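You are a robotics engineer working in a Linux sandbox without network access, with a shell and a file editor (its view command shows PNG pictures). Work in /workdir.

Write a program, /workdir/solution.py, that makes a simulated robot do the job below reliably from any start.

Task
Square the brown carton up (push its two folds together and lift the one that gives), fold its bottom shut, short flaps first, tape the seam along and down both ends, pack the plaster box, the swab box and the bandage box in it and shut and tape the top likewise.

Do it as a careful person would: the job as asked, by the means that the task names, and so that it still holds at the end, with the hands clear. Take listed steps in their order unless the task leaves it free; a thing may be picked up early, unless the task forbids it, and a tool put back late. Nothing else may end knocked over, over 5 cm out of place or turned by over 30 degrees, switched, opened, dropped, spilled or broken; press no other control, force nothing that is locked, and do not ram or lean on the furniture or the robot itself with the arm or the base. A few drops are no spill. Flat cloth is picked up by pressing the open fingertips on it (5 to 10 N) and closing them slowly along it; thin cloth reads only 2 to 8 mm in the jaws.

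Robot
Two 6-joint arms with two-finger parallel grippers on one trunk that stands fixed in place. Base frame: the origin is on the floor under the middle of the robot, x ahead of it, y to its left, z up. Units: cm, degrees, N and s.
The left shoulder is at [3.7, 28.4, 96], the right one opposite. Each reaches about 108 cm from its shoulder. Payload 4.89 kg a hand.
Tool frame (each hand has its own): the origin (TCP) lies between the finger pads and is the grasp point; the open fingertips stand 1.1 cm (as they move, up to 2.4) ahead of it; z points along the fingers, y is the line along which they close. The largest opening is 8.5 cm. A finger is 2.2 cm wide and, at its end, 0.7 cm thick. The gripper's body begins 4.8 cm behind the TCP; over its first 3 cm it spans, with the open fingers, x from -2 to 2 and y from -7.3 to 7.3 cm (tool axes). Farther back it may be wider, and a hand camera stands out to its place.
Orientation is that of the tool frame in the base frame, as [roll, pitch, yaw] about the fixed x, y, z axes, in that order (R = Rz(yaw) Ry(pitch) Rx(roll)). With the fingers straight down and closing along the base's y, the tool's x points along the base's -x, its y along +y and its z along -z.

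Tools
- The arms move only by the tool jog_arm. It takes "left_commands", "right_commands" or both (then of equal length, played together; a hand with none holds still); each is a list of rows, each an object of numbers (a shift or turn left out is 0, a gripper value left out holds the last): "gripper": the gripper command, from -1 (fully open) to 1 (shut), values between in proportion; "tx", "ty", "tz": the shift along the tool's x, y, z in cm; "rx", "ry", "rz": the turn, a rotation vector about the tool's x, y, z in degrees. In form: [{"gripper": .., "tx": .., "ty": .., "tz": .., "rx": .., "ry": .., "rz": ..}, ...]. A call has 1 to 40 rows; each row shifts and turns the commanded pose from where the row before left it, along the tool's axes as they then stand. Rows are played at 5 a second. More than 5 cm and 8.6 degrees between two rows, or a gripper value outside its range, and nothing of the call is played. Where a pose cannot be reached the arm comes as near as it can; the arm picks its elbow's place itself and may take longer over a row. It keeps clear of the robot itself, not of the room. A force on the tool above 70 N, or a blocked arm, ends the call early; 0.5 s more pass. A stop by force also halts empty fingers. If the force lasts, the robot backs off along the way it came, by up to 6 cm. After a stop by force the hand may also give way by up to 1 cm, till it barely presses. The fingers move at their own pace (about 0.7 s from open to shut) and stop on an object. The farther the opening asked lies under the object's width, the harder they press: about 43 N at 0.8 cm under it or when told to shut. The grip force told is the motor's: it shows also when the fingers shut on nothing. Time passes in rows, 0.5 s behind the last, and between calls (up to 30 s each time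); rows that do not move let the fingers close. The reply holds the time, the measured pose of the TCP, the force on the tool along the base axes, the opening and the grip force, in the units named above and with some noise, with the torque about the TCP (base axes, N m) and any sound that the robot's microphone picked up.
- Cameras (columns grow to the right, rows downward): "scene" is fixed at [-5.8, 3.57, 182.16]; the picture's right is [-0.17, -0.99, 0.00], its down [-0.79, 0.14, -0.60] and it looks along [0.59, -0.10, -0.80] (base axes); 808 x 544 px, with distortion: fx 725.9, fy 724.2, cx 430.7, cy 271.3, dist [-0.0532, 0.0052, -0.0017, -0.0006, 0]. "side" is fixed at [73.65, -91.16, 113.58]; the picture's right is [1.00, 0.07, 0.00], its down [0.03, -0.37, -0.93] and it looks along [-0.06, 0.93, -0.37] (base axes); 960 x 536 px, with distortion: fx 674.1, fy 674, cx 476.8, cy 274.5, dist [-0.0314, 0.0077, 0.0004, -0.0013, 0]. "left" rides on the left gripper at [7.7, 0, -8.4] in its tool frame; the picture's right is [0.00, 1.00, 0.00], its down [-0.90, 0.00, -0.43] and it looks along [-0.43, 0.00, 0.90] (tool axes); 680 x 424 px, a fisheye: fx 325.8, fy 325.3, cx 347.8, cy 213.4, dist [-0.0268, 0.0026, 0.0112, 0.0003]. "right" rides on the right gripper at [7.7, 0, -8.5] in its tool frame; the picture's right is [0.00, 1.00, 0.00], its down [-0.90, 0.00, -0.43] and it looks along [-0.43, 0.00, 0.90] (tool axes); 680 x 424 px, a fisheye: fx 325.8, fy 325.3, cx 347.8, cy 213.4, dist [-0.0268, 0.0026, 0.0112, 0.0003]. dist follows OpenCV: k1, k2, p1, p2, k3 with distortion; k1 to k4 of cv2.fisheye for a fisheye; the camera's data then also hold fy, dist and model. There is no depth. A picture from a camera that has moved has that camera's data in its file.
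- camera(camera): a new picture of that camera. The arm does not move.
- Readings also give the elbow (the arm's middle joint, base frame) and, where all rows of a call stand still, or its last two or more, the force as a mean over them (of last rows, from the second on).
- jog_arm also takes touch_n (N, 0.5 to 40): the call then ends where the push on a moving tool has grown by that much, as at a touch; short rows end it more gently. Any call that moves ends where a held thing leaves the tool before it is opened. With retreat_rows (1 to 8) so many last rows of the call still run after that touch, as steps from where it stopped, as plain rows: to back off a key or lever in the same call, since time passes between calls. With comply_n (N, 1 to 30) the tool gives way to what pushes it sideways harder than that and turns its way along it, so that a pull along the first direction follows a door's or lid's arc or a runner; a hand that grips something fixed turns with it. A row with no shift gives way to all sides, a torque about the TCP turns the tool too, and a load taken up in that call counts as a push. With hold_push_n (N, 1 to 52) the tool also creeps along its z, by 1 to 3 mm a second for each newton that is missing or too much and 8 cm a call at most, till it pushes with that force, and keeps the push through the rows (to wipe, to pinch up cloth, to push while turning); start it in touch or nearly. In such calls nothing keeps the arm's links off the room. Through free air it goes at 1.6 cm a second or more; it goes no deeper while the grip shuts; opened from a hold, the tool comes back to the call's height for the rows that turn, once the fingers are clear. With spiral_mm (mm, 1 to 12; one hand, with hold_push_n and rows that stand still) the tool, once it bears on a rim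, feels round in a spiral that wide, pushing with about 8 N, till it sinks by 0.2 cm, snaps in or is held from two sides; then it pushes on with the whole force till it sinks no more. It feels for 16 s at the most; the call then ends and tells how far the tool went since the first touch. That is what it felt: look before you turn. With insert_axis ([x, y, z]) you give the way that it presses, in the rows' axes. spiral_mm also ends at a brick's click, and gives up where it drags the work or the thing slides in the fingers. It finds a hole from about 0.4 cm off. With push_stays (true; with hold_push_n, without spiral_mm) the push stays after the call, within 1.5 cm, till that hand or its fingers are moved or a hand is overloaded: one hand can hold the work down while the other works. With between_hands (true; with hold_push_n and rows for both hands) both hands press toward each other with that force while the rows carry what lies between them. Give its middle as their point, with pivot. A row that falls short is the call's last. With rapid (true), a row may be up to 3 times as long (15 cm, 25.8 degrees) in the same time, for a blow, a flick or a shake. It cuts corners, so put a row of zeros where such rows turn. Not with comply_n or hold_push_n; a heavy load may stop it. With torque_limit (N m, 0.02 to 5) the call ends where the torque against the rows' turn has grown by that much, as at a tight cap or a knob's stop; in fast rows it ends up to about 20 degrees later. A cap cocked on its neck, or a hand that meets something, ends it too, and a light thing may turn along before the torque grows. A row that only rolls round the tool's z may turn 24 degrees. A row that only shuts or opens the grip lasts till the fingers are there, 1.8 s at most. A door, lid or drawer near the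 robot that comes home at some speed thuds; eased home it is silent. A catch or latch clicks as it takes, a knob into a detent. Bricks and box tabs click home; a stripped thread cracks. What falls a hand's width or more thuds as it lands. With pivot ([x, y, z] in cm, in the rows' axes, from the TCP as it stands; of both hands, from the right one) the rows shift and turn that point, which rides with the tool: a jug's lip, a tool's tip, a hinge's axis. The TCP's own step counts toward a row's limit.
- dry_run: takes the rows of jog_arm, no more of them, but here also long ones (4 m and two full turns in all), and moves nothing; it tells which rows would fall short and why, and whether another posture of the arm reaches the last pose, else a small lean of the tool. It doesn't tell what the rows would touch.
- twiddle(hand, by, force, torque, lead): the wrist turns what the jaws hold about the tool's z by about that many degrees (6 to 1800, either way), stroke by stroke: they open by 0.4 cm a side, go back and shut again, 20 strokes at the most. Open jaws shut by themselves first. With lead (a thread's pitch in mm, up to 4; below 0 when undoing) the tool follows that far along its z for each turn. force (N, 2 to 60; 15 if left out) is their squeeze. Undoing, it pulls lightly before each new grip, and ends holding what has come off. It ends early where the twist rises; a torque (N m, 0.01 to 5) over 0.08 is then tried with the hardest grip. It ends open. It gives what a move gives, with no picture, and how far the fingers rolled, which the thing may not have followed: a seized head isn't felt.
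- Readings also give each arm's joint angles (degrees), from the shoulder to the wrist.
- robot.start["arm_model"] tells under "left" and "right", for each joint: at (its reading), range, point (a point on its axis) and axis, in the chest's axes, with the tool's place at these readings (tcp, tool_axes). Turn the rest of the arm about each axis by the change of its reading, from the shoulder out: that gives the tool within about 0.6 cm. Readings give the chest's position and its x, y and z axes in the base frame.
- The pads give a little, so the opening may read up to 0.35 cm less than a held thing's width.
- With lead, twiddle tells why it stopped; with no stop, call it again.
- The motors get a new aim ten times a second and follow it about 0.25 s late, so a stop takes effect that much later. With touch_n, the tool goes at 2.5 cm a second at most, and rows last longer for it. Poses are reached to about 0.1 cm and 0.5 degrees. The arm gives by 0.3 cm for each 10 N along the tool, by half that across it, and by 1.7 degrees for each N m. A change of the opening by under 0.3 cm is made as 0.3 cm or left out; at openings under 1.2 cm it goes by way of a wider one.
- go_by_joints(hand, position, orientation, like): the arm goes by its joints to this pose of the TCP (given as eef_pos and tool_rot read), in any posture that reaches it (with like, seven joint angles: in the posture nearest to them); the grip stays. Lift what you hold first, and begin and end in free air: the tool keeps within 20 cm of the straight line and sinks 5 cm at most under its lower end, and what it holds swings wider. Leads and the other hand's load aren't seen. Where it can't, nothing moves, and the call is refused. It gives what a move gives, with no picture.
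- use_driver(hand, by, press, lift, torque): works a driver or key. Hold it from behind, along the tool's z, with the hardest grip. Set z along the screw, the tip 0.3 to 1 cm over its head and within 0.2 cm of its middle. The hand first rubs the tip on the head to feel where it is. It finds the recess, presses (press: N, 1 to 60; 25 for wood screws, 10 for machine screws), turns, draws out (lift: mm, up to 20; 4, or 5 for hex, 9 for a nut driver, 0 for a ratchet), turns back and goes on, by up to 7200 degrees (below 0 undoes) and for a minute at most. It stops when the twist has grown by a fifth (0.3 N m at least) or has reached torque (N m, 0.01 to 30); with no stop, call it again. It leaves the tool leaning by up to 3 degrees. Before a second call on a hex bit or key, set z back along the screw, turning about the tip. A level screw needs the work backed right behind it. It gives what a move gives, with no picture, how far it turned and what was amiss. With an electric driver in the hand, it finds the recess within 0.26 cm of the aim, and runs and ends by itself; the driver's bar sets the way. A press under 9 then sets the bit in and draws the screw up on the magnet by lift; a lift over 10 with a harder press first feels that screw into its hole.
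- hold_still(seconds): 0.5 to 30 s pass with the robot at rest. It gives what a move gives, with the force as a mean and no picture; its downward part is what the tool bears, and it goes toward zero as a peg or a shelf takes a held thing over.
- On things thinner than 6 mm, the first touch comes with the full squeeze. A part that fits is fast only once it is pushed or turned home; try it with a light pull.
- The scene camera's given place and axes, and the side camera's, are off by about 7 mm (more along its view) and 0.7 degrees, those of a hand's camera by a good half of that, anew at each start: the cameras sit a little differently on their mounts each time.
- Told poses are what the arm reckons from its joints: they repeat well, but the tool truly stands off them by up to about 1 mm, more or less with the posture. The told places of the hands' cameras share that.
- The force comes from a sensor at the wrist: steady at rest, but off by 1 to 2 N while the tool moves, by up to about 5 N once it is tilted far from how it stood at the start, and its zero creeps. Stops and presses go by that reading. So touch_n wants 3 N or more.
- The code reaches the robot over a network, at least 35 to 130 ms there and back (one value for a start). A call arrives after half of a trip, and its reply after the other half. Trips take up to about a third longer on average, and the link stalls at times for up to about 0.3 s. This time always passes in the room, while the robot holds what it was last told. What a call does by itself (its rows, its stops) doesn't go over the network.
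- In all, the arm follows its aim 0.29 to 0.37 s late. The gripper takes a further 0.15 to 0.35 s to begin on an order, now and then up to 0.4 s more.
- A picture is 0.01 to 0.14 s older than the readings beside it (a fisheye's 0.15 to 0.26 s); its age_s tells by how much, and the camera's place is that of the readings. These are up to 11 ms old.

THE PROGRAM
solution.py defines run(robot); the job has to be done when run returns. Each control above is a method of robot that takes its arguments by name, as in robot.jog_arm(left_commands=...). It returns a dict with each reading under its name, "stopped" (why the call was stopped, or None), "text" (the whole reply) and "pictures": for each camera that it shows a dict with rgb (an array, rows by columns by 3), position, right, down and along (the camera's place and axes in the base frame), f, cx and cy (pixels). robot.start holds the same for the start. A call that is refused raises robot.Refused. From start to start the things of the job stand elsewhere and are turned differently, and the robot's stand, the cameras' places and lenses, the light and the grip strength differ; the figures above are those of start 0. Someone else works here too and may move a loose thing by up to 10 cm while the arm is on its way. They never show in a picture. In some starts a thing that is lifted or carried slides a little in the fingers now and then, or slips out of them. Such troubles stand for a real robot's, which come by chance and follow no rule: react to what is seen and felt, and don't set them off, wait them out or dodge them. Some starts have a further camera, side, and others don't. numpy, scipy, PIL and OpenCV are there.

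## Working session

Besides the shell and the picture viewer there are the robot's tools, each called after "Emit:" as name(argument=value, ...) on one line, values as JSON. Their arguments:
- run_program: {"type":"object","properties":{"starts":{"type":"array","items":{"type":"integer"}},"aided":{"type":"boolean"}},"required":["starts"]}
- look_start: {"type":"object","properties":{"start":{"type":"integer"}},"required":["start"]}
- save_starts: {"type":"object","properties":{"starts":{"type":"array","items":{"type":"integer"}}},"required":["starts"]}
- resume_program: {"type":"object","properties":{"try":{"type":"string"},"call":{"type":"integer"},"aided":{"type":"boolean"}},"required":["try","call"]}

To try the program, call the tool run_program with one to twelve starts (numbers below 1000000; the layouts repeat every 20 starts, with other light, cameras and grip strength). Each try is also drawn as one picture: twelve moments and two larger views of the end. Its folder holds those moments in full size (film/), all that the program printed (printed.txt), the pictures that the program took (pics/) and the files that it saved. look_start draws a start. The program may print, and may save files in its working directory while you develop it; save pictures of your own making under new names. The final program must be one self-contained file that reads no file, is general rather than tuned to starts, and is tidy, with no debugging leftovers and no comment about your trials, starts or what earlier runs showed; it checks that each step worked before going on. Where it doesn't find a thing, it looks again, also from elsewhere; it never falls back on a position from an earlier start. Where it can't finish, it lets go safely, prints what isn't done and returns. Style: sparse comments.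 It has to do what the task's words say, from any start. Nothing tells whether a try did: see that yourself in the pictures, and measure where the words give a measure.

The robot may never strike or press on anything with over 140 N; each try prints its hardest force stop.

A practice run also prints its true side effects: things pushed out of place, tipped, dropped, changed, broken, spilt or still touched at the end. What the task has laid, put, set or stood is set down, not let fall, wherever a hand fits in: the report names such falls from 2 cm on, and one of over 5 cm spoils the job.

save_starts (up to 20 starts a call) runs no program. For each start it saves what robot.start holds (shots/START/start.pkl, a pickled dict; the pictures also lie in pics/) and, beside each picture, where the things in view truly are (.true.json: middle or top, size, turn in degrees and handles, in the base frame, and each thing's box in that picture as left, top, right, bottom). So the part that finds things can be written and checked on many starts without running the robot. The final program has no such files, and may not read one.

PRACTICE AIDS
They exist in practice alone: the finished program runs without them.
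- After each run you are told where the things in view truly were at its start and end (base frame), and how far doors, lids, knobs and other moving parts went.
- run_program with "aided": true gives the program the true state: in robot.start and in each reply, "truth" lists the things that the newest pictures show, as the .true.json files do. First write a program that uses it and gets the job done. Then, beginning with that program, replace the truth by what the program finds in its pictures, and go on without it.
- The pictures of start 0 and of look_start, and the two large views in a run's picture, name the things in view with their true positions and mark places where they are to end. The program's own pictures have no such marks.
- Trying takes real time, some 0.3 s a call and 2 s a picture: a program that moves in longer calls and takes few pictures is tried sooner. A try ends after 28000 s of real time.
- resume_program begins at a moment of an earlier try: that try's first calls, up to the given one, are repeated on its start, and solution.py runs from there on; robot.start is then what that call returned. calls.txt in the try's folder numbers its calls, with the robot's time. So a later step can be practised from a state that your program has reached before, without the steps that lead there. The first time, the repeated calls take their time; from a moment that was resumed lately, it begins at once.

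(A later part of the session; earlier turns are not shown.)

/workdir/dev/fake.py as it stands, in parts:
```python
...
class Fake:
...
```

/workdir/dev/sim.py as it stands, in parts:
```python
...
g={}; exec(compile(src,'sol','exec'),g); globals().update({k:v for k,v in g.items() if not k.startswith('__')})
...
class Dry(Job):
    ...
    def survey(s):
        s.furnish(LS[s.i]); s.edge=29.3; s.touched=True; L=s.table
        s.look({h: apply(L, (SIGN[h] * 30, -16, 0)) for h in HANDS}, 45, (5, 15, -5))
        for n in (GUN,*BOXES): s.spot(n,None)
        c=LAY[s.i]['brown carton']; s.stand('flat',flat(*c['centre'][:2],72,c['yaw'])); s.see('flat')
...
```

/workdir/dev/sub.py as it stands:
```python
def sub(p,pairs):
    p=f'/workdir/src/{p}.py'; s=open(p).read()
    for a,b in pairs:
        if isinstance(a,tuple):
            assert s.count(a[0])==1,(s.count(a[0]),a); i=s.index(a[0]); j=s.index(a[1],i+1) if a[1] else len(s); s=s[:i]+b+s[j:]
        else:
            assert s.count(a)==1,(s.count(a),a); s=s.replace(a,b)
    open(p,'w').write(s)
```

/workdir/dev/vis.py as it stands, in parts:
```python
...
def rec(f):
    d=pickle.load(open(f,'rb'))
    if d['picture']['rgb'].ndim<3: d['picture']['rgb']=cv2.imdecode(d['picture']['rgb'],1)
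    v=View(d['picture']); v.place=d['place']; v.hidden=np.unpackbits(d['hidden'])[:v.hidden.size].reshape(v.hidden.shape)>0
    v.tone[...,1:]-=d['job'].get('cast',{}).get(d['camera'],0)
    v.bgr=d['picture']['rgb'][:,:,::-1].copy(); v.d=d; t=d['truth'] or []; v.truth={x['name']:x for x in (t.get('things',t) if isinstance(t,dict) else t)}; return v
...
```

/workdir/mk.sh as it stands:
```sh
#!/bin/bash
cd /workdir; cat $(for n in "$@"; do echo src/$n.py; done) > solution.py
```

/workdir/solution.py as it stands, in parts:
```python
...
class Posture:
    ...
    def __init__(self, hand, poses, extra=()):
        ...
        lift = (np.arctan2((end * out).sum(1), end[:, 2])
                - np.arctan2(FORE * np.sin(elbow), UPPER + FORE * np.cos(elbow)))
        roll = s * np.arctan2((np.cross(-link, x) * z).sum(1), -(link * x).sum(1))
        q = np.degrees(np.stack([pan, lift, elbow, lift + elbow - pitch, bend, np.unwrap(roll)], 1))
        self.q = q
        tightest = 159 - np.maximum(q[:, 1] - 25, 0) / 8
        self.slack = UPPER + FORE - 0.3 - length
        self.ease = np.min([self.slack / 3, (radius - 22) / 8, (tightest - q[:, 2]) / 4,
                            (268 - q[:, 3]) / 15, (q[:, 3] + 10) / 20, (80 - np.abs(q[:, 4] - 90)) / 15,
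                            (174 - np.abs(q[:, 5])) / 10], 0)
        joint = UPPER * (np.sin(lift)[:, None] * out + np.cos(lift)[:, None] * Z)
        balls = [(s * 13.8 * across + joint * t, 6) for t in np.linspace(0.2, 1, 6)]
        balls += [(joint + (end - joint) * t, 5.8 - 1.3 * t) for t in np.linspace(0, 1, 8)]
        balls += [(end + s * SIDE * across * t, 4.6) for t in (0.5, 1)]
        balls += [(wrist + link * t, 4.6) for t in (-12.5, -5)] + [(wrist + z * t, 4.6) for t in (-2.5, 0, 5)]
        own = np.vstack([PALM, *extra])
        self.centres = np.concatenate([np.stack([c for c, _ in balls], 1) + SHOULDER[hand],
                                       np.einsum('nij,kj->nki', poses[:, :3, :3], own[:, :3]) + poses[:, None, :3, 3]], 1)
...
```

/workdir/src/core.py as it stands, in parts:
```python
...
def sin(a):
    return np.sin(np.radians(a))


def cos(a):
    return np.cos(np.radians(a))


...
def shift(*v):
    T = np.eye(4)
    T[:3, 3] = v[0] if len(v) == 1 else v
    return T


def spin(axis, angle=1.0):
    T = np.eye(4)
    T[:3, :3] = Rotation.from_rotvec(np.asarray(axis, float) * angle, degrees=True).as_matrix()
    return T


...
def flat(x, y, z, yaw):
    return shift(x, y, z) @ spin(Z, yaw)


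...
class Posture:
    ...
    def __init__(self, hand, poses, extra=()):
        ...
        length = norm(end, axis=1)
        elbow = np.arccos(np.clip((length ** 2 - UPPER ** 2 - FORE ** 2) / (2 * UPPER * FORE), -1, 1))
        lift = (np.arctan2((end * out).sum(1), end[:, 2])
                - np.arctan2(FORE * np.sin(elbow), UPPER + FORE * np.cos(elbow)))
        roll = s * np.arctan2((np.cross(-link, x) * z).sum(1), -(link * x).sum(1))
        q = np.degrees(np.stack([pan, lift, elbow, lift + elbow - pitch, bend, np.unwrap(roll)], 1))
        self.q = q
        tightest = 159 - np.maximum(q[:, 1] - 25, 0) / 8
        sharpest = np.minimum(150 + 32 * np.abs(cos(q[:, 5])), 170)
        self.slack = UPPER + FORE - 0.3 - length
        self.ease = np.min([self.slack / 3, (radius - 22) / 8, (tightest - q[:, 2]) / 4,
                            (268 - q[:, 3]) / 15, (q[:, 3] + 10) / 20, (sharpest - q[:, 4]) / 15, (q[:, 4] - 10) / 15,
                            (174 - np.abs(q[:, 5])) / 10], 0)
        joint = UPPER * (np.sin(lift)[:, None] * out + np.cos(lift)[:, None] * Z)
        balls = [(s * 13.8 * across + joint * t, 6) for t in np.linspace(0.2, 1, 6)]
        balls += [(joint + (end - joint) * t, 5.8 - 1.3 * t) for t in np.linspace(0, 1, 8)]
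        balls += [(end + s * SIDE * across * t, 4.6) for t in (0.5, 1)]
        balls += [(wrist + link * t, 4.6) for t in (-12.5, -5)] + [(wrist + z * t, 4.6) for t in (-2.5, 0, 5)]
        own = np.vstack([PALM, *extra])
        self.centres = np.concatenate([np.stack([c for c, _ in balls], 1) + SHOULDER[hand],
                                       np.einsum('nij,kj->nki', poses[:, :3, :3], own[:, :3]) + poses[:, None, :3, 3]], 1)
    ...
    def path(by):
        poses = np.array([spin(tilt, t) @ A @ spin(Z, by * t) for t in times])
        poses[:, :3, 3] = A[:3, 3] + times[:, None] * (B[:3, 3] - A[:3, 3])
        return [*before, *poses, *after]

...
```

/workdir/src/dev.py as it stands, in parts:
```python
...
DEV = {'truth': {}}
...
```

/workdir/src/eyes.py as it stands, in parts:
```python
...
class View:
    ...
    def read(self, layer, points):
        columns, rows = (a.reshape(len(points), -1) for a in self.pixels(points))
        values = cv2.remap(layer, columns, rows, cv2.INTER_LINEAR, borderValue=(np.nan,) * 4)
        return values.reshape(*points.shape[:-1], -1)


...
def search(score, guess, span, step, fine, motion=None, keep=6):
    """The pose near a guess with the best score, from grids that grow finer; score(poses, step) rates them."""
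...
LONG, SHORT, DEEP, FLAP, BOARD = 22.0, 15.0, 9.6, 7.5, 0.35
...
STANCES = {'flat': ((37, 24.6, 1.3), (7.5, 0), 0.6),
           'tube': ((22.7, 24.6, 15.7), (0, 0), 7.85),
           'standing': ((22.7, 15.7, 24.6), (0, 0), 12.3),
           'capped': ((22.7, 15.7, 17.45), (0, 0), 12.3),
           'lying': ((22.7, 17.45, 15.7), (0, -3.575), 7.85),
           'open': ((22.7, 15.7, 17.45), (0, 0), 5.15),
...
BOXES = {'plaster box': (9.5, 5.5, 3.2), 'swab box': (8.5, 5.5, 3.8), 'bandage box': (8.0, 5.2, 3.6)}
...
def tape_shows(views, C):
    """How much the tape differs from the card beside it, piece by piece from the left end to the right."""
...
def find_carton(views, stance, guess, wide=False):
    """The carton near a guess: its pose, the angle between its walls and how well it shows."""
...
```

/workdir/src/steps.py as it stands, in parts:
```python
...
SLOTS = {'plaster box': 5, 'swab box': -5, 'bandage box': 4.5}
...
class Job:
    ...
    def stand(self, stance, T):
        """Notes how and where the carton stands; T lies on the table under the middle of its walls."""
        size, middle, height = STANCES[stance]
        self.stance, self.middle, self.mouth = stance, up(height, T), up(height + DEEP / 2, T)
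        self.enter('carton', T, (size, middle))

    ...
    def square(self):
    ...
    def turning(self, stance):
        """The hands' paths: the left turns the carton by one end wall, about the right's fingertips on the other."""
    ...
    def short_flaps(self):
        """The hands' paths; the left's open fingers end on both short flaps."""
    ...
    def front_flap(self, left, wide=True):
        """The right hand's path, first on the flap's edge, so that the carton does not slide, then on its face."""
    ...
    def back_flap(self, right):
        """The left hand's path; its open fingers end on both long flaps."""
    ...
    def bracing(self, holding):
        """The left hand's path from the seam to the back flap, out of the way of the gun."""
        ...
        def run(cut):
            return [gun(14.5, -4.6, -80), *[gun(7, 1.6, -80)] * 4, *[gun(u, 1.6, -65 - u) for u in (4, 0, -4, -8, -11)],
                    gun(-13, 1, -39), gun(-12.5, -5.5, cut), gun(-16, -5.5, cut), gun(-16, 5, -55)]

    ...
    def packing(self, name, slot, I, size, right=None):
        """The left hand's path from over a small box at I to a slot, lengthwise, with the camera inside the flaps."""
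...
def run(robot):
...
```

```bash
cd /workdir && cat > /tmp/e.py <<'E'
exec(open('dev/sub.py').read())
sub('core',[("np.minimum(150 + 32 * np.abs(cos(q[:, 5])), 170)","150 + 32 * np.abs(cos(q[:, 5]))"),
("(sharpest - q[:, 4]) / 15, (q[:, 4] - 10) / 15,\n                            (174","(80 - np.abs(q[:, 4] - 90)) / 15,\n                            (sharpest - q[:, 4]) / 5, (174")])
E
python3 /tmp/e.py
(timeout 500 python3 dev/sim.py 0 1 2 5 > /tmp/a.txt 2>&1 & WHY="hold the carton" timeout 500 python3 dev/sim.py 3 > /tmp/b.txt 2>&1; wait); cat /tmp/a.txt /tmp/b.txt | cut -c1-900
```

```text
0 rows 1962 ease 0.45 1.02 room 3.6 2.1 apart 4.5 | ROOM None 0.83 | PLACE 0.38 [-11.  -20.1] 0
1 rows 1956 ease 1.12 1.13 room 0.7 2.1 apart 4.5 | ROOM None 0.71 | PLACE 0.33 [ -5.  -18.3] 10 | route -0.42
2 rows 1960 ease 1.64 1.11 room 1.4 2.1 apart 4.5 | ROOM [ 3. -3.] 0.5 | ROOM None 0.7 | PLACE 0.4 [ -8.  -20.1] 0
5 rows 1980 ease 0.43 0.70 room 2.4 2.1 apart 2.1 | ROOM None 0.83 | PLACE 0.25 [ -5.  -20.1] 0 | hold the carton from behind 0.25 
   hold the carton from behind left merit 1.00 ((-30, 35), -5, 30) ease 2.80@4/14 q=[-27  13 121 154  52 -72] room 15.5 swab box@5
   hold the carton from behind right merit 0.33 (-48,) ease 0.33@5/14 q=[  9 -30 145 164  73 140] room 1.1 mast@10
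   hold the carton from behind left merit 1.00 ((-30, 35), -5, 30) ease 2.80@4/14 q=[-27  22 124 166  52 -72] room 12.1 table@5
   hold the carton from behind right merit 0.33 (-48,) ease 0.33@5/14 q=[  9 -20 153 182  73 140] room 1.1 mast@10
3 rows 2155 ease 1.28 0.20 room 0.9 -0.1 apart 3.6 | ROOM [ 6.4 -2.1] 0.46 | ROOM None 0.66 | PLACE 0.07 [ -8.  -14.4] 48 | route -0.84 | take the gun -0.77  | take the gun -0.77  | take the gun -0.28  | take the gun -2.03  | take the gun -1.44  | take the gun 0.38  | route -0.35 | hold the carton from behind 0.33  | route -0.26 | turn the carton over 0.29  | fold the front flap 0.2  | route -0.8 | hold the carton from behind 0.33  | route -0.56
```

```bash
cd /workdir && grep -h PLACE runs/055_start*/log.txt; cat > /tmp/p.py <<'E'
import sys; sys.path.insert(0,'dev')
from sim import *
import sim
for i in (3,):
    r=Fake(i); job=DEV['job']=Dry(r); job.i=i; g['note']=lambda *a:None
    job.survey(); job.square()
    F,start=job.places['carton'],job.stance
    job.choosing=1
    for yaw,u in itertools.product((35,42,48,55,62),(-2,-5,-8)):
        depth = (LONG * abs(sin(yaw)) + SHORT * cos(yaw)) / 2 + 1.7
        job.place, job.merits = job.table @ flat(u, depth - job.edge, 0, yaw), []
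        try:
            for stance in ('standing', 'lying', 'open'):
                job.turning(stance); job.stand(stance, job.place)
                if stance != 'lying':
                    job.bracing(job.back_flap(job.front_flap(job.short_flaps()['left'][-1], stance == 'open')[-1])[-1])
            for name, slot in SLOTS.items():
                job.packing(name, slot, job.places[name], BOXES[name], job.place @ shift(35, -10, 35) @ spin(X, 180))
        except NoWay: pass
        job.stand(start,F)
        print(yaw,u,np.round(job.merits,2))
E
python3 /tmp/p.py
```

```text
PLACE 0.38 [-11. -20.] 0
PLACE 0.23 [ -5.  -20.6] 0
PLACE 0.38 [-11.  -19.2] 0
PLACE 0.4 [ -8.  -20.4] 0
PLACE 0.45 [ -8.  -18.8] 10
PLACE 0.02 [ -8.  -14.5] 48
PLACE 0.4 [ -8.  -20.2] 0
PLACE 0.38 [-11.  -19.8] 0
PLACE 0.06 [-11.  -14.7] 48
35 -2 [ 0.95  1.   -0.66]
35 -5 [ 0.95  1.   -0.37]
35 -8 [ 0.95  1.   -0.32]
42 -2 [ 0.81  1.    0.07  1.   -0.13  0.98  0.83  1.   -0.1   1.   -0.13  1.    1.    1.  ]
42 -5 [ 0.81  1.    0.04  1.   -0.13  1.    0.78  1.   -0.17  1.   -0.13  1.    1.    1.  ]
42 -8 [ 0.81  1.    0.05  1.   -0.28]
48 -2 [ 0.73  1.    0.44  1.   -0.25]
48 -5 [0.73 1.   0.4  1.   0.04 1.   0.49 0.64 0.22 1.   0.04 1.   1.   1.  ]
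48 -8 [0.73 1.   0.4  1.   0.33 1.   0.29 0.64 0.2  1.   0.33 1.   1.   1.  ]
55 -2 [ 0.34  0.64  0.86  1.   -0.44]
55 -5 [ 0.34  0.64  0.81  1.   -0.13  0.57 -0.05  0.64  0.67  1.   -0.13  1.    1.    1.  ]
55 -8 [ 0.34  0.64  0.8   1.    0.17  0.64 -0.05  0.64  0.63  1.    0.17  1.    1.    1.  ]
62 -2 [-0.08  0.64  1.    1.   -0.71]
62 -5 [-0.08  0.64  1.    1.   -0.4 ]
62 -8 [-0.08  0.64  1.    1.   -0.08  0.02 -0.41]
```

```bash
cd /workdir && cat dev/vis.py | head -40; grep -n "TAPE" -B1 runs/055_start216/log.txt | cut -c1-200
```

```text
import sys,pickle,time; sys.path.insert(0,'/workdir/dev')
from fake import LAY
exec(''.join(open(f'/workdir/src/{n}.py').read() for n in ('core','eyes')))
np.set_printoptions(precision=2,suppress=True,linewidth=200)
def start(i): return pickle.load(open(f'/workdir/shots/{i}/start.pkl','rb'))
def tpose(s,h):
    T=shift(s[h+'_eef_pos']); T[:3,:3]=Rotation.from_euler('xyz',s[h+'_tool_rot'],degrees=True).as_matrix(); return T
def draw(im,view,model,T,col=(0,255,0),k=1):
    for a,b,n1,n2 in model:
        P=apply(T,[a,b]); r=P.mean(0)-view.place
        if min((T[:3,:3]@n1)@r,(T[:3,:3]@n2)@r)<0:
            u,v=view.pixels(P); cv2.polylines(im,[np.int32((np.c_[u,v]*k+(k-1)/2)*8)],False,col,1,cv2.LINE_AA,3)
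import json,glob
def pic(path):
    d=json.load(open(path.replace('.png','.json'))); d['rgb']=cv2.imread(path)[:,:,::-1].copy(); return d
def show(ims,cols,f='a'):
    H=max(i.shape[0] for i in ims); W=max(i.shape[1] for i in ims); ims=[np.pad(i,((0,H-i.shape[0]),(0,W-i.shape[1]),(0,0))) for i in ims]
    while len(ims)%cols: ims.append(ims[0]*0)
    cv2.imwrite(f'/workdir/v/{f}.png',np.vstack([np.hstack(ims[k:k+cols]) for k in range(0,len(ims),cols)]))
def rec(f):
    d=pickle.load(open(f,'rb'))
    if d['picture']['rgb'].ndim<3: d['picture']['rgb']=cv2.imdecode(d['picture']['rgb'],1)
    v=View(d['picture']); v.place=d['place']; v.hidden=np.unpackbits(d['hidden'])[:v.hidden.size].reshape(v.hidden.shape)>0
    v.tone[...,1:]-=d['job'].get('cast',{}).get(d['camera'],0)
    v.bgr=d['picture']['rgb'][:,:,::-1].copy(); v.d=d; t=d['truth'] or []; v.truth={x['name']:x for x in (t.get('things',t) if isinstance(t,dict) else t)}; return v
def recs(run): return [rec(f) for f in sorted(glob.glob(f'/workdir/runs/{run}/view_*.pkl'))]
def shade(v):
    im=v.bgr.copy(); cs,_=cv2.findContours(np.uint8(v.hidden),cv2.RETR_LIST,cv2.CHAIN_APPROX_NONE); cv2.drawContours(im,cs,-1,(255,0,255),1); return im
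def ortho(v,F,z,img,u0=-16,u1=31,v0=-16,v1=16,k=9,grid=0):
    U,Vv=np.meshgrid(np.arange(u0,u1,1/k),np.arange(v1,v0,-1/k))
    c,r=v.pixels(apply(F,np.dstack([U,Vv,U*0+z]))); im=cv2.remap(img,c,r,cv2.INTER_CUBIC)
    if grid:
        for u in range(int(np.ceil(u0/grid))*grid,int(u1)+1,grid):
            for w in range(int(np.ceil(v0/grid))*grid,int(v1)+1,grid): cv2.circle(im,(int((u-u0)*k),int((v1-w)*k)),2 if u==0 or w==0 else 1,(0,255,0),-1)
    return im
40-SEE #18 carton at [ -7.2 -18.9] 10  [('capped', 0.59)] capped 90 
41:TAPE [ 0.29  0.28  0.25  0.38 -0.   -0.   -0.01 -0.   -0.    0.1   0.43  0.38  0.25  0.25  0.24]
42-SEE #20 carton at [ -7.2 -18.8] 10  [('capped', 0.61)] capped 90 
43:TAPE [ 0.29  0.29  0.28  0.38 -0.   -0.   -0.   -0.   -0.    0.15  0.43  0.39  0.25  0.25  0.24]
--
63-SEE #27 carton at [ -7.  -18.8] 11  [('capped', 0.59)] capped 90 
64:TAPE [0.29 0.28 0.26 0.4  0.41 0.42 0.41 0.42 0.42 0.43 0.42 0.38 0.26 0.24 0.24]
--
111-SEE #54 carton at [ -7.5 -19.3] 7  [('shut', 0.51)] shut 90 
112:TAPE [ 0.26  0.23  0.24  0.4   0.3  -0.   -0.   -0.   -0.    0.18  0.43  0.39  0.27  0.25  0.26]
113-SEE #56 carton at [ -7.4 -19.4] 7  [('shut', 0.52)] shut 90 
114:TAPE [ 0.26  0.24  0.24  0.42  0.3  -0.   -0.   -0.   -0.    0.26  0.43  0.39  0.3   0.26  0.27]
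--
134-SEE #63 carton at [ -7.3 -19.2] 8  [('shut', 0.5)] shut 90 
135:TAPE [0.26 0.25 0.25 0.4  0.41 0.42 0.42 0.43 0.16 0.16 0.44 0.39 0.27 0.25 0.25]
```

```bash
cd /workdir && cat > /tmp/ts.py <<'E'
exec(open('dev/vis.py').read())
import re
for log in sorted(glob.glob('runs/05[35]_start*/log.txt')):
    L=open(log).read().split('\n')
    for i,l in enumerate(L):
        if l.startswith('TAPE'):
            k=int(re.search(r'#(\d+)',L[i-1]).group(1)); run=log[:-8]
            vs=[rec(f'{run}/view_{j:03d}.pkl') for j in (k-1,k)]
            st=re.search(r"\('(\w+)'",L[i-1]).group(1); J=vs[1].d['job']
            guess=J['middle'].copy(); guess[2,3]=J['table'][2,3]
            T,_,s=find_carton(vs,st,guess)
            C=shift(0,0,STANCES[st][2]+DEEP/2)@T
            sh=tape_shows(vs,C)
            print(run[-3:],st,'wallL',sh[:5],'top min %.2f@%d'%(np.nanmin(sh[5:32]),np.nanargmin(sh[5:32])),'nan',np.isnan(sh[5:32]).sum(),'wallR',sh[32:])
E
python3 /tmp/ts.py 2>&1 | cut -c1-170
```

```text
204 capped wallL [0.26 0.25 0.24 0.25 0.25] top min 0.42@4 nan 0 wallR [0.28 0.26 0.25 0.26 0.25]
204 shut wallL [0.27 0.25 0.25 0.26 0.24] top min 0.41@3 nan 0 wallR [0.3  0.26 0.25 0.26 0.24]
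205 capped wallL [0.26 0.27 0.24 0.23 0.25] top min 0.41@2 nan 0 wallR [0.25 0.24 0.25 0.24 0.23]
205 shut wallL [0.26 0.26 0.25 0.26 0.24] top min 0.39@0 nan 0 wallR [0.26 0.23 0.21 0.23 0.2 ]
207 capped wallL [0.25 0.24 0.24 0.23 0.21] top min 0.41@26 nan 0 wallR [0.24 0.26 0.24 0.23 0.23]
207 shut wallL [0.27 0.26 0.24 0.24 0.26] top min 0.30@26 nan 0 wallR [0.21 0.17 0.16 0.17 0.17]
208 capped wallL [0.26 0.26 0.26 0.27 0.25] top min 0.38@26 nan 0 wallR [0.28 0.23 0.24 0.24 0.23]
208 shut wallL [0.25 0.24 0.24 0.24 0.26] top min 0.40@0 nan 0 wallR [0.29 0.27 0.25 0.26 0.26]
213 capped wallL [0.24 0.24 0.25 0.25 0.26] top min 0.41@3 nan 0 wallR [0.25 0.24 0.24 0.24 0.24]
213 shut wallL [0.26 0.25 0.25 0.23 0.22] top min 0.39@26 nan 0 wallR [0.25 0.25 0.25 0.26 0.24]
214 capped wallL [0.27 0.27 0.27 0.25 0.24] top min 0.41@0 nan 0 wallR [0.25 0.24 0.24 0.24 0.26]
214 shut wallL [0.25 0.26 0.25 0.23 0.24] top min 0.41@0 nan 0 wallR [0.29 0.25 0.27 0.25 0.23]
215 capped wallL [0.26 0.28 0.26 0.25 0.24] top min 0.40@10 nan 0 wallR [0.25 0.24 0.24 0.23 0.24]
217 capped wallL [0.28 0.27 0.28 0.27 0.27] top min 0.39@26 nan 0 wallR [0.26 0.23 0.23 0.24 0.27]
217 shut wallL [0.25 0.24 0.23 0.23 0.26] top min 0.41@26 nan 0 wallR [0.28 0.27 0.26 0.23 0.24]
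217 shut wallL [0.22 0.21 0.21 0.2  0.24] top min 0.37@26 nan 0 wallR [0.28 0.26 0.23 0.23 0.22]
219 capped wallL [0.26 0.27 0.26 0.25 0.23] top min 0.41@1 nan 0 wallR [0.25 0.26 0.26 0.24 0.25]
219 shut wallL [0.26 0.26 0.24 0.25 0.27] top min 0.41@4 nan 0 wallR [0.26 0.25 0.24 0.25 0.24]
200 capped wallL [0.29 0.29 0.28 0.25 0.24] top min 0.41@10 nan 0 wallR [0.22 0.27 0.26 0.23 0.25]
200 shut wallL [0.24 0.24 0.23 0.24 0.25] top min 0.41@4 nan 0 wallR [0.29 0.24 0.23 0.23 0.24]
201 capped wallL [0.25 0.24 0.23 0.24 0.26] top min 0.38@26 nan 0 wallR [0.27 0.24 0.26 0.22 0.22]
201 shut wallL [0.22 0.23 0.25 0.22 0.22] top min 0.35@26 nan 0 wallR [0.28 0.26 0.24 0.25 0.27]
211 capped wallL [0.25 0.26 0.24 0.25 0.24] top min 0.40@26 nan 0 wallR [0.24 0.23 0.2  0.23 0.21]
211 shut wallL [0.25 0.25 0.23 0.23 0.23] top min 0.40@1 nan 0 wallR [0.23 0.2  0.21 0.19 0.17]
212 capped wallL [0.26 0.28 0.28 0.27 0.28] top min 0.41@2 nan 0 wallR [0.25 0.23 0.25 0.25 0.25]
212 shut wallL [0.27 0.26 0.25 0.25 0.25] top min 0.41@2 nan 0 wallR [0.28 0.25 0.24 0.24 0.25]
216 capped wallL [0.28 0.28 0.27 0.26 0.25] top min -0.01@8 nan 0 wallR [0.29 0.24 0.25 0.25 0.24]
216 capped wallL [0.29 0.29 0.3  0.28 0.27] top min -0.01@17 nan 0 wallR [0.25 0.22 0.24 0.22 0.23]
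216 capped wallL [0.29 0.27 0.28 0.27 0.24] top min 0.38@26 nan 0 wallR [0.29 0.26 0.25 0.24 0.25]
216 shut wallL [0.26 0.26 0.23 0.23 0.25] top min -0.00@10 nan 0 wallR [0.31 0.25 0.26 0.25 0.26]
216 shut wallL [0.26 0.24 0.25 0.25 0.27] top min -0.01@6 nan 0 wallR [0.32 0.29 0.26 0.26 0.27]
216 shut wallL [0.27 0.25 0.24 0.26 0.26] top min -0.00@18 nan 0 wallR [0.3  0.25 0.25 0.25 0.26]
223 capped wallL [0.24 0.25 0.25 0.25 0.23] top min 0.41@0 nan 0 wallR [nan nan nan nan nan]
223 capped wallL [0.25 0.24 0.25 0.23 0.23] top min 0.41@2 nan 0 wallR [nan nan nan nan nan]
223 shut wallL [0.27 0.26 0.25 0.25 0.27] top min 0.41@3 nan 0 wallR [nan nan nan nan nan]
223 shut wallL [0.25 0.23 0.21 0.21 0.24] top min 0.41@22 nan 0 wallR [0.31 0.29 0.29 0.29 0.29]
229 capped wallL [0.27 0.28 0.28 0.26 0.25] top min 0.41@8 nan 0 wallR [0.26 0.27 0.26 0.26 0.26]
229 shut wallL [0.28 0.22 0.23 0.24 0.25] top min 0.36@26 nan 0 wallR [0.24 0.24 0.25 0.24 0.23]
243 capped wallL [-0.02 -0.02 -0.02 -0.01  0.  ] top min 0.00@18 nan 0 wallR [ 0.13  0.15  0.13  0.07 -0.01]
243 capped wallL [-0.01 -0.01 -0.01  0.   -0.  ] top min 0.40@26 nan 0 wallR [0.23 0.21 0.19 0.18 0.19]
243 capped wallL [0.03 0.01 0.05 0.01 0.03] top min 0.41@1 nan 0 wallR [nan nan nan nan nan]
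243 capped wallL [0.02 0.01 0.03 0.04 0.03] top min 0.41@22 nan 0 wallR [nan nan nan nan nan]
243 capped wallL [0.02 0.02 0.02 0.02 0.04] top min 0.40@1 nan 0 wallR [nan nan nan nan nan]
243 capped wallL [ 0.03  0.01  0.01 -0.01  0.02] top min 0.40@26 nan 0 wallR [nan nan nan nan nan]
243 capped wallL [ 0.   -0.    0.02  0.02  0.03] top min 0.40@1 nan 0 wallR [nan nan nan nan nan]
243 capped wallL [0.03 0.02 0.02 0.03 0.05] top min 0.41@26 nan 0 wallR [nan nan nan nan nan]
243 capped wallL [0.01 0.05 0.02 0.   0.04] top min 0.41@2 nan 0 wallR [nan nan nan nan nan]
243 capped wallL [0.01 0.02 0.01 0.04 0.03] top min 0.41@25 nan 0 wallR [nan nan nan nan nan]
```

```bash
cd /workdir && ./mk.sh core eyes steps dev t1 && python3 -c "import ast;ast.parse(open('solution.py').read())"
```

```text
(no output)
```

Emit:
run_program(starts=[263,255,256,258,262,266,270,269,277,264])

```text
start 263: the program ran to its end; ended at 975 s after 350 calls; force stops 0; side effects: none; picture: runs/057_start263/film.png
truly, at the start (base frame, cm): brown carton middle [40.9, -14.1, 72.2], turned -99.0 degrees; plaster box middle [31.5, 13.5, 73.6], turned -103.0 degrees; brown carton inside top [36.8, -13.4, 79.8], turned -99.0 degrees; swab box middle [41.6, 7.4, 73.9], turned -87.0 degrees; bandage box middle [52.6, 12.3, 73.8], turned 164.0 degrees; carton leaflet middle [64.5, -23.2, 85.3], turned -90.0 degrees; brown carton back top flap middle [47.1, -30.2, 73.1], turned to 0.0 degrees (shut 90.0, open 0.0); brown carton right top flap middle [46.2, -33.6, 72.4], turned to -0.0 degrees (shut 90.0, open 0.0); brown carton front top flap middle [49.5, -15.4, 72.2], turned to 0.0 degrees (shut 90.0, open 0.0); brown carton left top flap middle [49.6, -11.9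, 72.8], turned to 0.0 degrees (shut 90.0, open 0.0); brown carton back wall middle [38.6, -28.9, 73.1], turned to 178.0 degrees (shut 90.0, open 0.0); brown carton right wall middle [38.1, -32.4, 72.4], turned to 2.0 degrees (shut 90.0, open 0.0); brown carton left wall middle [41.5, -10.6, 72.8], turned to 2.0 degrees (shut 90.0, open 0.0); red tape gun middle [50.3, -56.7, 74.9], turned -9.0 degrees; brown carton back bottom flap middle [30.1, -27.6, 73.1], turned to 0.0 degrees (shut 90.0, open 0.0); brown carton right bottom flap middle [29.9, -31.1, 72.4], turned to -0.0 degrees (shut 90.0, open 0.0)
truly, at the end (base frame, cm): brown carton middle [45.7, -13.7, 77.0], turned -45.0 degrees; plaster box middle [43.5, -22.8, 74.3], turned -45.0 degrees; brown carton inside top [40.3, -19.1, 72.8], turned -45.0 degrees; swab box middle [36.8, -15.9, 74.6], turned 136.0 degrees; bandage box middle [43.3, -22.5, 77.7], turned 135.0 degrees; brown carton left top flap middle [35.0, -13.9, 81.4], turned to 90.0 degrees (shut 90.0, open 0.0); brown carton right top flap middle [45.4, -24.3, 81.4], turned to 90.0 degrees (shut 90.0, open 0.0); brown carton front top flap middle [43.0, -16.4, 81.8], turned to 90.3 degrees (shut 90.0, open 0.0); brown carton left wall middle [32.3, -11.2, 77.0], turned to 90.6 degrees (shut 90.0, open 0.0); brown carton right wall middle [48.1, -27.0, 77.0], turned to 90.6 degrees (shut 90.0, open 0.0); red tape gun middle [52.3, -57.7, 74.9], turned 0.0 degrees; brown carton back top flap middle [37.4, -21.7, 81.8], turned to 90.1 degrees (shut 90.0, open 0.0); brown carton back wall middle [34.7, -24.4, 77.0], turned to 89.4 degrees (shut 90.0, open 0.0); brown carton left bottom flap middle [35.0, -13.9, 72.5], turned to 89.7 degrees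 (shut 90.0, open 0.0); brown carton right bottom flap middle [45.4, -24.3, 72.5], turned to 89.7 degrees (shut 90.0, open 0.0); brown carton front bottom flap middle [43.0, -16.4, 72.2], turned to 90.0 degrees (shut 90.0, open 0.0)
truly, parts that move: brown carton back top flap turns from 90 (shut) to 0 (open) degrees: 0 at the start, -37.8 to 90.7 on the way, 90.1 at the end; brown carton right top flap turns from 90 (shut) to 0 (open) degrees: -0 at the start, -0 to 98.2 on the way, 90 at the end; brown carton front top flap turns from 90 (shut) to 0 (open) degrees: 0 at the start, -37.6 to 90.3 on the way, 90.3 at the end; brown carton left top flap turns from 90 (shut) to 0 (open) degrees: 0 at the start, 0 to 98.2 on the way, 90 at the end; brown carton back wall turns from 90 (shut) to 0 (open) degrees: 178 at the start, 45.5 to 178 on the way, 89.4 at the end; brown carton right wall turns from 90 (shut) to 0 (open) degrees: 2 at the start, 2 to 134.5 on the way, 90.6 at the end; brown carton left wall turns from 90 (shut) to 0 (open) degrees: 2 at the start, 2 to 134.5 on the way, 90.6 at the end; brown carton back bottom flap turns from 90 (shut) to 0 (open) degrees: 0 at the start, -1.5 to 90.3 on the way, 90 at the end
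The carton is packed, and taped at both ends.
974.8 shut

start 255: the program ran to its end; ended at 629 s after 231 calls; force stops 0; side effects: none; picture: runs/057_start255/film.png
truly, at the start (base frame, cm): brown carton middle [77.5, -16.9, 72.2], turned -53.0 degrees; plaster box middle [51.9, 0.7, 73.6], turned 175.0 degrees; brown carton inside top [74.2, -19.5, 79.8], turned -53.0 degrees; swab box middle [56.8, 11.8, 73.9], turned -46.0 degrees; bandage box middle [69.6, 14.1, 73.8], turned 120.0 degrees; brown carton left bottom flap middle [68.8, -19.1, 72.8], turned to 0.0 degrees (shut 90.0, open 0.0); brown carton front bottom flap middle [70.6, -22.2, 72.2], turned to 0.0 degrees (shut 90.0, open 0.0); brown carton back bottom flap middle [79.7, -34.1, 73.1], turned to 0.0 degrees (shut 90.0, open 0.0); brown carton right bottom flap middle [82.1, -36.7, 72.4], turned to -0.0 degrees (shut 90.0, open 0.0); brown carton left wall middle [75.4, -14.1, 72.8], turned to 2.0 degrees (shut 90.0, open 0.0); brown carton left top flap middle [82.0, -9.2, 72.8], turned to 0.0 degrees (shut 90.0, open 0.0); carton leaflet middle [97.6, 0.7, 85.3], turned -45.0 degrees; brown carton back wall middle [86.6, -28.9, 73.1], turned to 178.0 degrees (shut 90.0, open 0.0); brown carton right wall middle [88.7, -31.7, 72.4], turned to 2.0 degrees (shut 90.0, open 0.0); brown carton front top flap middle [84.4, -11.7, 72.2], turned to 0.0 degrees (shut 90.0, open 0.0); purple work board middle [68.4, 13.7, 51.8], turned -45.0 degrees
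truly, at the end (base frame, cm): brown carton middle [76.9, -10.0, 77.0], turned -43.0 degrees; plaster box middle [75.6, -19.4, 74.3], turned 137.0 degrees; brown carton inside top [71.6, -15.6, 72.8], turned -43.0 degrees; swab box middle [68.0, -12.0, 74.6], turned -43.0 degrees; bandage box middle [75.1, -18.6, 77.7], turned 137.0 degrees; brown carton left top flap middle [66.3, -10.6, 81.4], turned to 90.0 degrees (shut 90.0, open 0.0); brown carton right top flap middle [77.0, -20.7, 81.4], turned to 90.0 degrees (shut 90.0, open 0.0); brown carton left wall middle [63.5, -8.0, 77.0], turned to 89.5 degrees (shut 90.0, open 0.0); brown carton right wall middle [79.8, -23.3, 77.0], turned to 89.5 degrees (shut 90.0, open 0.0); brown carton back top flap middle [69.1, -18.5, 81.8], turned to 90.1 degrees (shut 90.0, open 0.0); brown carton front top flap middle [74.3, -12.8, 81.8], turned to 90.3 degrees (shut 90.0, open 0.0); brown carton left bottom flap middle [66.3, -10.6, 72.5], turned to 89.7 degrees (shut 90.0, open 0.0); brown carton back wall middle [66.4, -21.3, 77.0], turned to 90.5 degrees (shut 90.0, open 0.0); brown carton right bottom flap middle [77.0, -20.7, 72.5], turned to 89.7 degrees (shut 90.0, open 0.0); brown carton front bottom flap middle [74.3, -12.8, 72.2], turned to 90.0 degrees (shut 90.0, open 0.0); brown carton back bottom flap middle [69.1, -18.5, 72.2], turned to 90.0 degrees (shut 90.0, open 0.0)
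truly, parts that move: brown carton left bottom flap turns from 90 (shut) to 0 (open) degrees: 0 at the start, 0 to 98.6 on the way, 89.7 at the end; brown carton front bottom flap turns from 90 (shut) to 0 (open) degrees: 0 at the start, -1.1 to 90.7 on the way, 90 at the end; brown carton back bottom flap turns from 90 (shut) to 0 (open) degrees: 0 at the start, -1.5 to 90.3 on the way, 90 at the end; brown carton right bottom flap turns from 90 (shut) to 0 (open) degrees: -0 at the start, -0 to 96.9 on the way, 89.7 at the end; brown carton left wall turns from 90 (shut) to 0 (open) degrees: 2 at the start, 2 to 134.4 on the way, 89.5 at the end; brown carton left top flap turns from 90 (shut) to 0 (open) degrees: 0 at the start, 0 to 98.5 on the way, 90 at the end; brown carton back wall turns from 90 (shut) to 0 (open) degrees: 178 at the start, 45.6 to 178 on the way, 90.5 at the end; brown carton right wall turns from 90 (shut) to 0 (open) degrees: 2 at the start, 2 to 134.4 on the way, 89.5 at the end
The carton is packed, and taped at both ends.
628.4 shut

start 256: the program ran to its end; ended at 609 s after 220 calls; force stops 0; side effects: none; picture: runs/057_start256/film.png
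truly, at the start (base frame, cm): brown carton middle [68.6, -3.6, 72.2], turned -45.0 degrees; plaster box middle [44.0, 6.9, 73.6], turned -9.0 degrees; brown carton inside top [65.6, -6.5, 79.8], turned -45.0 degrees; swab box middle [50.3, 18.5, 73.9], turned -106.0 degrees; bandage box middle [57.3, 27.4, 73.8], turned -122.0 degrees; brown carton back bottom flap middle [73.0, -20.3, 73.1], turned to 0.0 degrees (shut 90.0, open 0.0); brown carton front bottom flap middle [62.4, -9.7, 72.2], turned to 0.0 degrees (shut 90.0, open 0.0); brown carton left bottom flap middle [60.2, -6.9, 72.8], turned to 0.0 degrees (shut 90.0, open 0.0); brown carton right bottom flap middle [75.8, -22.5, 72.4], turned to -0.0 degrees (shut 90.0, open 0.0); brown carton back wall middle [79.2, -14.2, 73.1], turned to 178.0 degrees (shut 90.0, open 0.0); brown carton left wall middle [66.1, -1.1, 72.8], turned to 2.0 degrees (shut 90.0, open 0.0); brown carton right wall middle [81.7, -16.7, 72.4], turned to 2.0 degrees (shut 90.0, open 0.0); brown carton left top flap middle [71.9, 4.7, 72.8], turned to 0.0 degrees (shut 90.0, open 0.0); brown carton back top flap middle [85.3, -8.1, 73.1], turned to 0.0 degrees (shut 90.0, open 0.0); brown carton front top flap middle [74.7, 2.5, 72.2], turned to 0.0 degrees (shut 90.0, open 0.0); brown carton right top flap middle [87.5, -10.8, 72.4], turned to -0.0 degrees (shut 90.0, open 0.0)
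truly, at the end (base frame, cm): brown carton middle [70.3, -1.5, 77.0], turned -38.0 degrees; plaster box middle [69.4, -11.1, 74.3], turned -38.0 degrees; brown carton inside top [65.6, -7.5, 72.8], turned -38.0 degrees; swab box middle [61.7, -4.9, 74.6], turned 142.0 degrees; bandage box middle [69.2, -10.8, 77.7], turned 142.0 degrees; brown carton left top flap middle [60.0, -3.1, 81.4], turned to 90.0 degrees (shut 90.0, open 0.0); brown carton right top flap middle [71.5, -12.3, 81.4], turned to 90.0 degrees (shut 90.0, open 0.0); brown carton left wall middle [56.9, -0.8, 77.0], turned to 88.3 degrees (shut 90.0, open 0.0); brown carton right wall middle [74.6, -14.6, 77.0], turned to 88.3 degrees (shut 90.0, open 0.0); brown carton back top flap middle [63.5, -10.9, 81.8], turned to 90.1 degrees (shut 90.0, open 0.0); brown carton front top flap middle [68.0, -4.5, 81.8], turned to 90.3 degrees (shut 90.0, open 0.0); brown carton back wall middle [61.2, -13.9, 77.0], turned to 91.7 degrees (shut 90.0, open 0.0); brown carton left bottom flap middle [60.0, -3.1, 72.5], turned to 89.7 degrees (shut 90.0, open 0.0); brown carton right bottom flap middle [71.5, -12.3, 72.5], turned to 89.7 degrees (shut 90.0, open 0.0); brown carton back bottom flap middle [63.5, -10.9, 72.2], turned to 90.0 degrees (shut 90.0, open 0.0); brown carton front bottom flap middle [68.0, -4.5, 72.2], turned to 90.0 degrees (shut 90.0, open 0.0)
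truly, parts that move: brown carton back bottom flap turns from 90 (shut) to 0 (open) degrees: 0 at the start, -3 to 90.3 on the way, 90 at the end; brown carton front bottom flap turns from 90 (shut) to 0 (open) degrees: 0 at the start, -1.5 to 90.6 on the way, 90 at the end; brown carton left bottom flap turns from 90 (shut) to 0 (open) degrees: 0 at the start, 0 to 101.9 on the way, 89.7 at the end; brown carton right bottom flap turns from 90 (shut) to 0 (open) degrees: -0 at the start, -0 to 93.6 on the way, 89.7 at the end; brown carton back wall turns from 90 (shut) to 0 (open) degrees: 178 at the start, 45.5 to 178 on the way, 91.7 at the end; brown carton left wall turns from 90 (shut) to 0 (open) degrees: 2 at the start, 2 to 134.5 on the way, 88.3 at the end; brown carton right wall turns from 90 (shut) to 0 (open) degrees: 2 at the start, 2 to 134.5 on the way, 88.3 at the end; brown carton left top flap turns from 90 (shut) to 0 (open) degrees: 0 at the start, 0 to 97.4 on the way, 90 at the end
The carton is packed, and taped at both ends.
608.9 shut

start 258: the program ran to its end; ended at 612 s after 227 calls; force stops 0; side effects: none; picture: runs/057_start258/film.png
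truly, at the start (base frame, cm): brown carton middle [75.6, -10.6, 72.2], turned -45.0 degrees; plaster box middle [52.7, 2.5, 73.6], turned -45.0 degrees; brown carton inside top [72.7, -13.6, 79.8], turned -45.0 degrees; swab box middle [59.5, 10.3, 73.9], turned 141.0 degrees; bandage box middle [63.1, 19.7, 73.8], turned -144.0 degrees; brown carton front bottom flap middle [69.5, -16.7, 72.2], turned to 0.0 degrees (shut 90.0, open 0.0); brown carton back bottom flap middle [80.1, -27.3, 73.1], turned to 0.0 degrees (shut 90.0, open 0.0); brown carton left bottom flap middle [67.3, -14.0, 72.8], turned to 0.0 degrees (shut 90.0, open 0.0); brown carton right bottom flap middle [82.9, -29.5, 72.4], turned to -0.0 degrees (shut 90.0, open 0.0); brown carton back wall middle [86.2, -21.2, 73.1], turned to 178.0 degrees (shut 90.0, open 0.0); brown carton left wall middle [73.1, -8.1, 72.8], turned to 2.0 degrees (shut 90.0, open 0.0); brown carton right wall middle [88.7, -23.7, 72.4], turned to 2.0 degrees (shut 90.0, open 0.0); brown carton left top flap middle [79.0, -2.3, 72.8], turned to 0.0 degrees (shut 90.0, open 0.0); brown carton front top flap middle [81.7, -4.5, 72.2], turned to 0.0 degrees (shut 90.0, open 0.0); carton leaflet middle [97.6, 0.7, 85.3], turned -45.0 degrees; brown carton back top flap middle [92.3, -15.1, 73.1], turned to 0.0 degrees (shut 90.0, open 0.0)
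truly, at the end (base frame, cm): brown carton middle [77.8, -9.4, 77.0], turned -45.0 degrees; plaster box middle [76.4, -18.2, 74.3], turned -45.0 degrees; brown carton inside top [72.4, -14.8, 72.8], turned -45.0 degrees; swab box middle [69.3, -11.2, 74.6], turned 135.0 degrees; bandage box middle [75.8, -17.7, 77.7], turned 135.0 degrees; brown carton left top flap middle [67.2, -9.7, 81.4], turned to 90.0 degrees (shut 90.0, open 0.0); brown carton right top flap middle [77.6, -20.1, 81.4], turned to 90.0 degrees (shut 90.0, open 0.0); brown carton left wall middle [64.5, -7.0, 77.0], turned to 89.5 degrees (shut 90.0, open 0.0); brown carton right wall middle [80.4, -22.8, 77.0], turned to 89.5 degrees (shut 90.0, open 0.0); brown carton back top flap middle [69.7, -17.7, 81.8], turned to 90.1 degrees (shut 90.0, open 0.0); brown carton front top flap middle [75.1, -12.1, 81.8], turned to 90.3 degrees (shut 90.0, open 0.0); brown carton left bottom flap middle [67.2, -9.7, 72.5], turned to 89.7 degrees (shut 90.0, open 0.0); brown carton back wall middle [67.1, -20.4, 77.0], turned to 90.5 degrees (shut 90.0, open 0.0); brown carton right bottom flap middle [77.6, -20.1, 72.5], turned to 89.7 degrees (shut 90.0, open 0.0); brown carton back bottom flap middle [69.7, -17.7, 72.2], turned to 90.0 degrees (shut 90.0, open 0.0); brown carton front bottom flap middle [75.1, -12.1, 72.2], turned to 90.0 degrees (shut 90.0, open 0.0)
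truly, parts that move: brown carton front bottom flap turns from 90 (shut) to 0 (open) degrees: 0 at the start, 0 to 90.7 on the way, 90 at the end; brown carton back bottom flap turns from 90 (shut) to 0 (open) degrees: 0 at the start, 0 to 90.3 on the way, 90 at the end; brown carton left bottom flap turns from 90 (shut) to 0 (open) degrees: 0 at the start, 0 to 101.3 on the way, 89.7 at the end; brown carton right bottom flap turns from 90 (shut) to 0 (open) degrees: -0 at the start, -0 to 99.1 on the way, 89.7 at the end; brown carton back wall turns from 90 (shut) to 0 (open) degrees: 178 at the start, 45.1 to 178 on the way, 90.5 at the end; brown carton left wall turns from 90 (shut) to 0 (open) degrees: 2 at the start, 2 to 134.9 on the way, 89.5 at the end; brown carton right wall turns from 90 (shut) to 0 (open) degrees: 2 at the start, 2 to 134.9 on the way, 89.5 at the end; brown carton left top flap turns from 90 (shut) to 0 (open) degrees: 0 at the start, 0 to 96.3 on the way, 90 at the end
The carton is packed, and taped at both ends.
612.3 shut

start 262: the program ran to its end; ended at 631 s after 230 calls; force stops 0; side effects: none; picture: runs/057_start262/film.png
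truly, at the start (base frame, cm): brown carton middle [65.0, -7.1, 72.2], turned -45.0 degrees; plaster box middle [43.1, 3.3, 73.6], turned -44.0 degrees; brown carton inside top [62.0, -10.1, 79.8], turned -45.0 degrees; swab box middle [52.0, 8.6, 73.9], turned 107.0 degrees; bandage box middle [60.0, 17.1, 73.8], turned -28.0 degrees; brown carton back bottom flap middle [69.5, -23.8, 73.1], turned to 0.0 degrees (shut 90.0, open 0.0); brown carton right bottom flap middle [72.3, -26.0, 72.4], turned to -0.0 degrees (shut 90.0, open 0.0); brown carton back wall middle [75.6, -17.7, 73.1], turned to 178.0 degrees (shut 90.0, open 0.0); brown carton right wall middle [78.1, -20.2, 72.4], turned to 2.0 degrees (shut 90.0, open 0.0); brown carton right top flap middle [83.9, -14.3, 72.4], turned to -0.0 degrees (shut 90.0, open 0.0); brown carton front bottom flap middle [58.9, -13.2, 72.2], turned to 0.0 degrees (shut 90.0, open 0.0); brown carton back top flap middle [81.7, -11.6, 73.1], turned to 0.0 degrees (shut 90.0, open 0.0); brown carton left bottom flap middle [56.7, -10.4, 72.8], turned to 0.0 degrees (shut 90.0, open 0.0); red tape gun middle [96.5, -32.9, 74.9], turned 45.0 degrees; brown carton left wall middle [62.5, -4.6, 72.8], turned to 2.0 degrees (shut 90.0, open 0.0); brown carton front top flap middle [71.1, -1.0, 72.2], turned to 0.0 degrees (shut 90.0, open 0.0)
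truly, at the end (base frame, cm): brown carton middle [67.1, -5.5, 77.0], turned -42.0 degrees; plaster box middle [66.2, -14.5, 74.3], turned -41.0 degrees; brown carton inside top [61.9, -11.2, 72.8], turned -42.0 degrees; swab box middle [58.6, -8.1, 74.6], turned -42.0 degrees; bandage box middle [65.7, -14.1, 77.7], turned -42.0 degrees; brown carton right top flap middle [67.5, -16.3, 81.4], turned to 90.0 degrees (shut 90.0, open 0.0); brown carton left top flap middle [56.6, -6.4, 81.4], turned to 90.0 degrees (shut 90.0, open 0.0); brown carton left wall middle [53.7, -3.9, 77.0], turned to 88.5 degrees (shut 90.0, open 0.0); brown carton right wall middle [70.4, -18.8, 77.0], turned to 88.5 degrees (shut 90.0, open 0.0); brown carton back top flap middle [59.6, -14.4, 81.8], turned to 90.1 degrees (shut 90.0, open 0.0); brown carton front top flap middle [64.5, -8.4, 81.8], turned to 90.3 degrees (shut 90.0, open 0.0); brown carton right bottom flap middle [67.5, -16.3, 72.5], turned to 89.7 degrees (shut 90.0, open 0.0); brown carton left bottom flap middle [56.6, -6.4, 72.5], turned to 89.7 degrees (shut 90.0, open 0.0); brown carton back wall middle [57.1, -17.2, 77.0], turned to 91.5 degrees (shut 90.0, open 0.0); red tape gun middle [96.2, -32.9, 74.9], turned 45.0 degrees; brown carton back bottom flap middle [59.6, -14.4, 72.2], turned to 90.0 degrees (shut 90.0, open 0.0)
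truly, parts that move: brown carton back bottom flap turns from 90 (shut) to 0 (open) degrees: 0 at the start, -3.8 to 90.3 on the way, 90 at the end; brown carton right bottom flap turns from 90 (shut) to 0 (open) degrees: -0 at the start, -0 to 93.4 on the way, 89.7 at the end; brown carton back wall turns from 90 (shut) to 0 (open) degrees: 178 at the start, 45.3 to 178 on the way, 91.5 at the end; brown carton right wall turns from 90 (shut) to 0 (open) degrees: 2 at the start, 2 to 134.7 on the way, 88.5 at the end; brown carton right top flap turns from 90 (shut) to 0 (open) degrees: -0 at the start, -0 to 96.9 on the way, 90 at the end; brown carton front bottom flap turns from 90 (shut) to 0 (open) degrees: 0 at the start, -1.5 to 90.6 on the way, 90 at the end; brown carton back top flap turns from 90 (shut) to 0 (open) degrees: 0 at the start, -37.4 to 90.6 on the way, 90.1 at the end; brown carton left bottom flap turns from 90 (shut) to 0 (open) degrees: 0 at the start, 0 to 101 on the way, 89.7 at the end
The carton is packed, and taped at both ends.
631.0 shut

start 266: the program ran to its end; ended at 627 s after 224 calls; force stops 0; side effects: none; picture: runs/057_start266/film.png
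truly, at the start (base frame, cm): brown carton middle [71.4, -2.4, 72.2], turned -50.0 degrees; plaster box middle [41.8, 16.6, 73.6], turned -44.0 degrees; brown carton inside top [68.2, -5.1, 79.8], turned -50.0 degrees; swab box middle [49.7, 25.5, 73.9], turned -54.0 degrees; bandage box middle [64.3, 27.5, 73.8], turned -132.0 degrees; brown carton back bottom flap middle [74.4, -19.5, 73.1], turned to 0.0 degrees (shut 90.0, open 0.0); brown carton front bottom flap middle [64.8, -8.0, 72.2], turned to 0.0 degrees (shut 90.0, open 0.0); brown carton left bottom flap middle [62.8, -5.0, 72.8], turned to 0.0 degrees (shut 90.0, open 0.0); brown carton right bottom flap middle [76.9, -21.9, 72.4], turned to -0.0 degrees (shut 90.0, open 0.0); brown carton back wall middle [81.0, -14.0, 73.1], turned to 178.0 degrees (shut 90.0, open 0.0); brown carton left wall middle [69.2, 0.3, 72.8], turned to 2.0 degrees (shut 90.0, open 0.0); brown carton right wall middle [83.3, -16.7, 72.4], turned to 2.0 degrees (shut 90.0, open 0.0); brown carton back top flap middle [87.6, -8.4, 73.1], turned to 0.0 degrees (shut 90.0, open 0.0); brown carton front top flap middle [78.1, 3.1, 72.2], turned to 0.0 degrees (shut 90.0, open 0.0); brown carton left top flap middle [75.5, 5.5, 72.8], turned to 0.0 degrees (shut 90.0, open 0.0); brown carton right top flap middle [89.6, -11.4, 72.4], turned to -0.0 degrees (shut 90.0, open 0.0)
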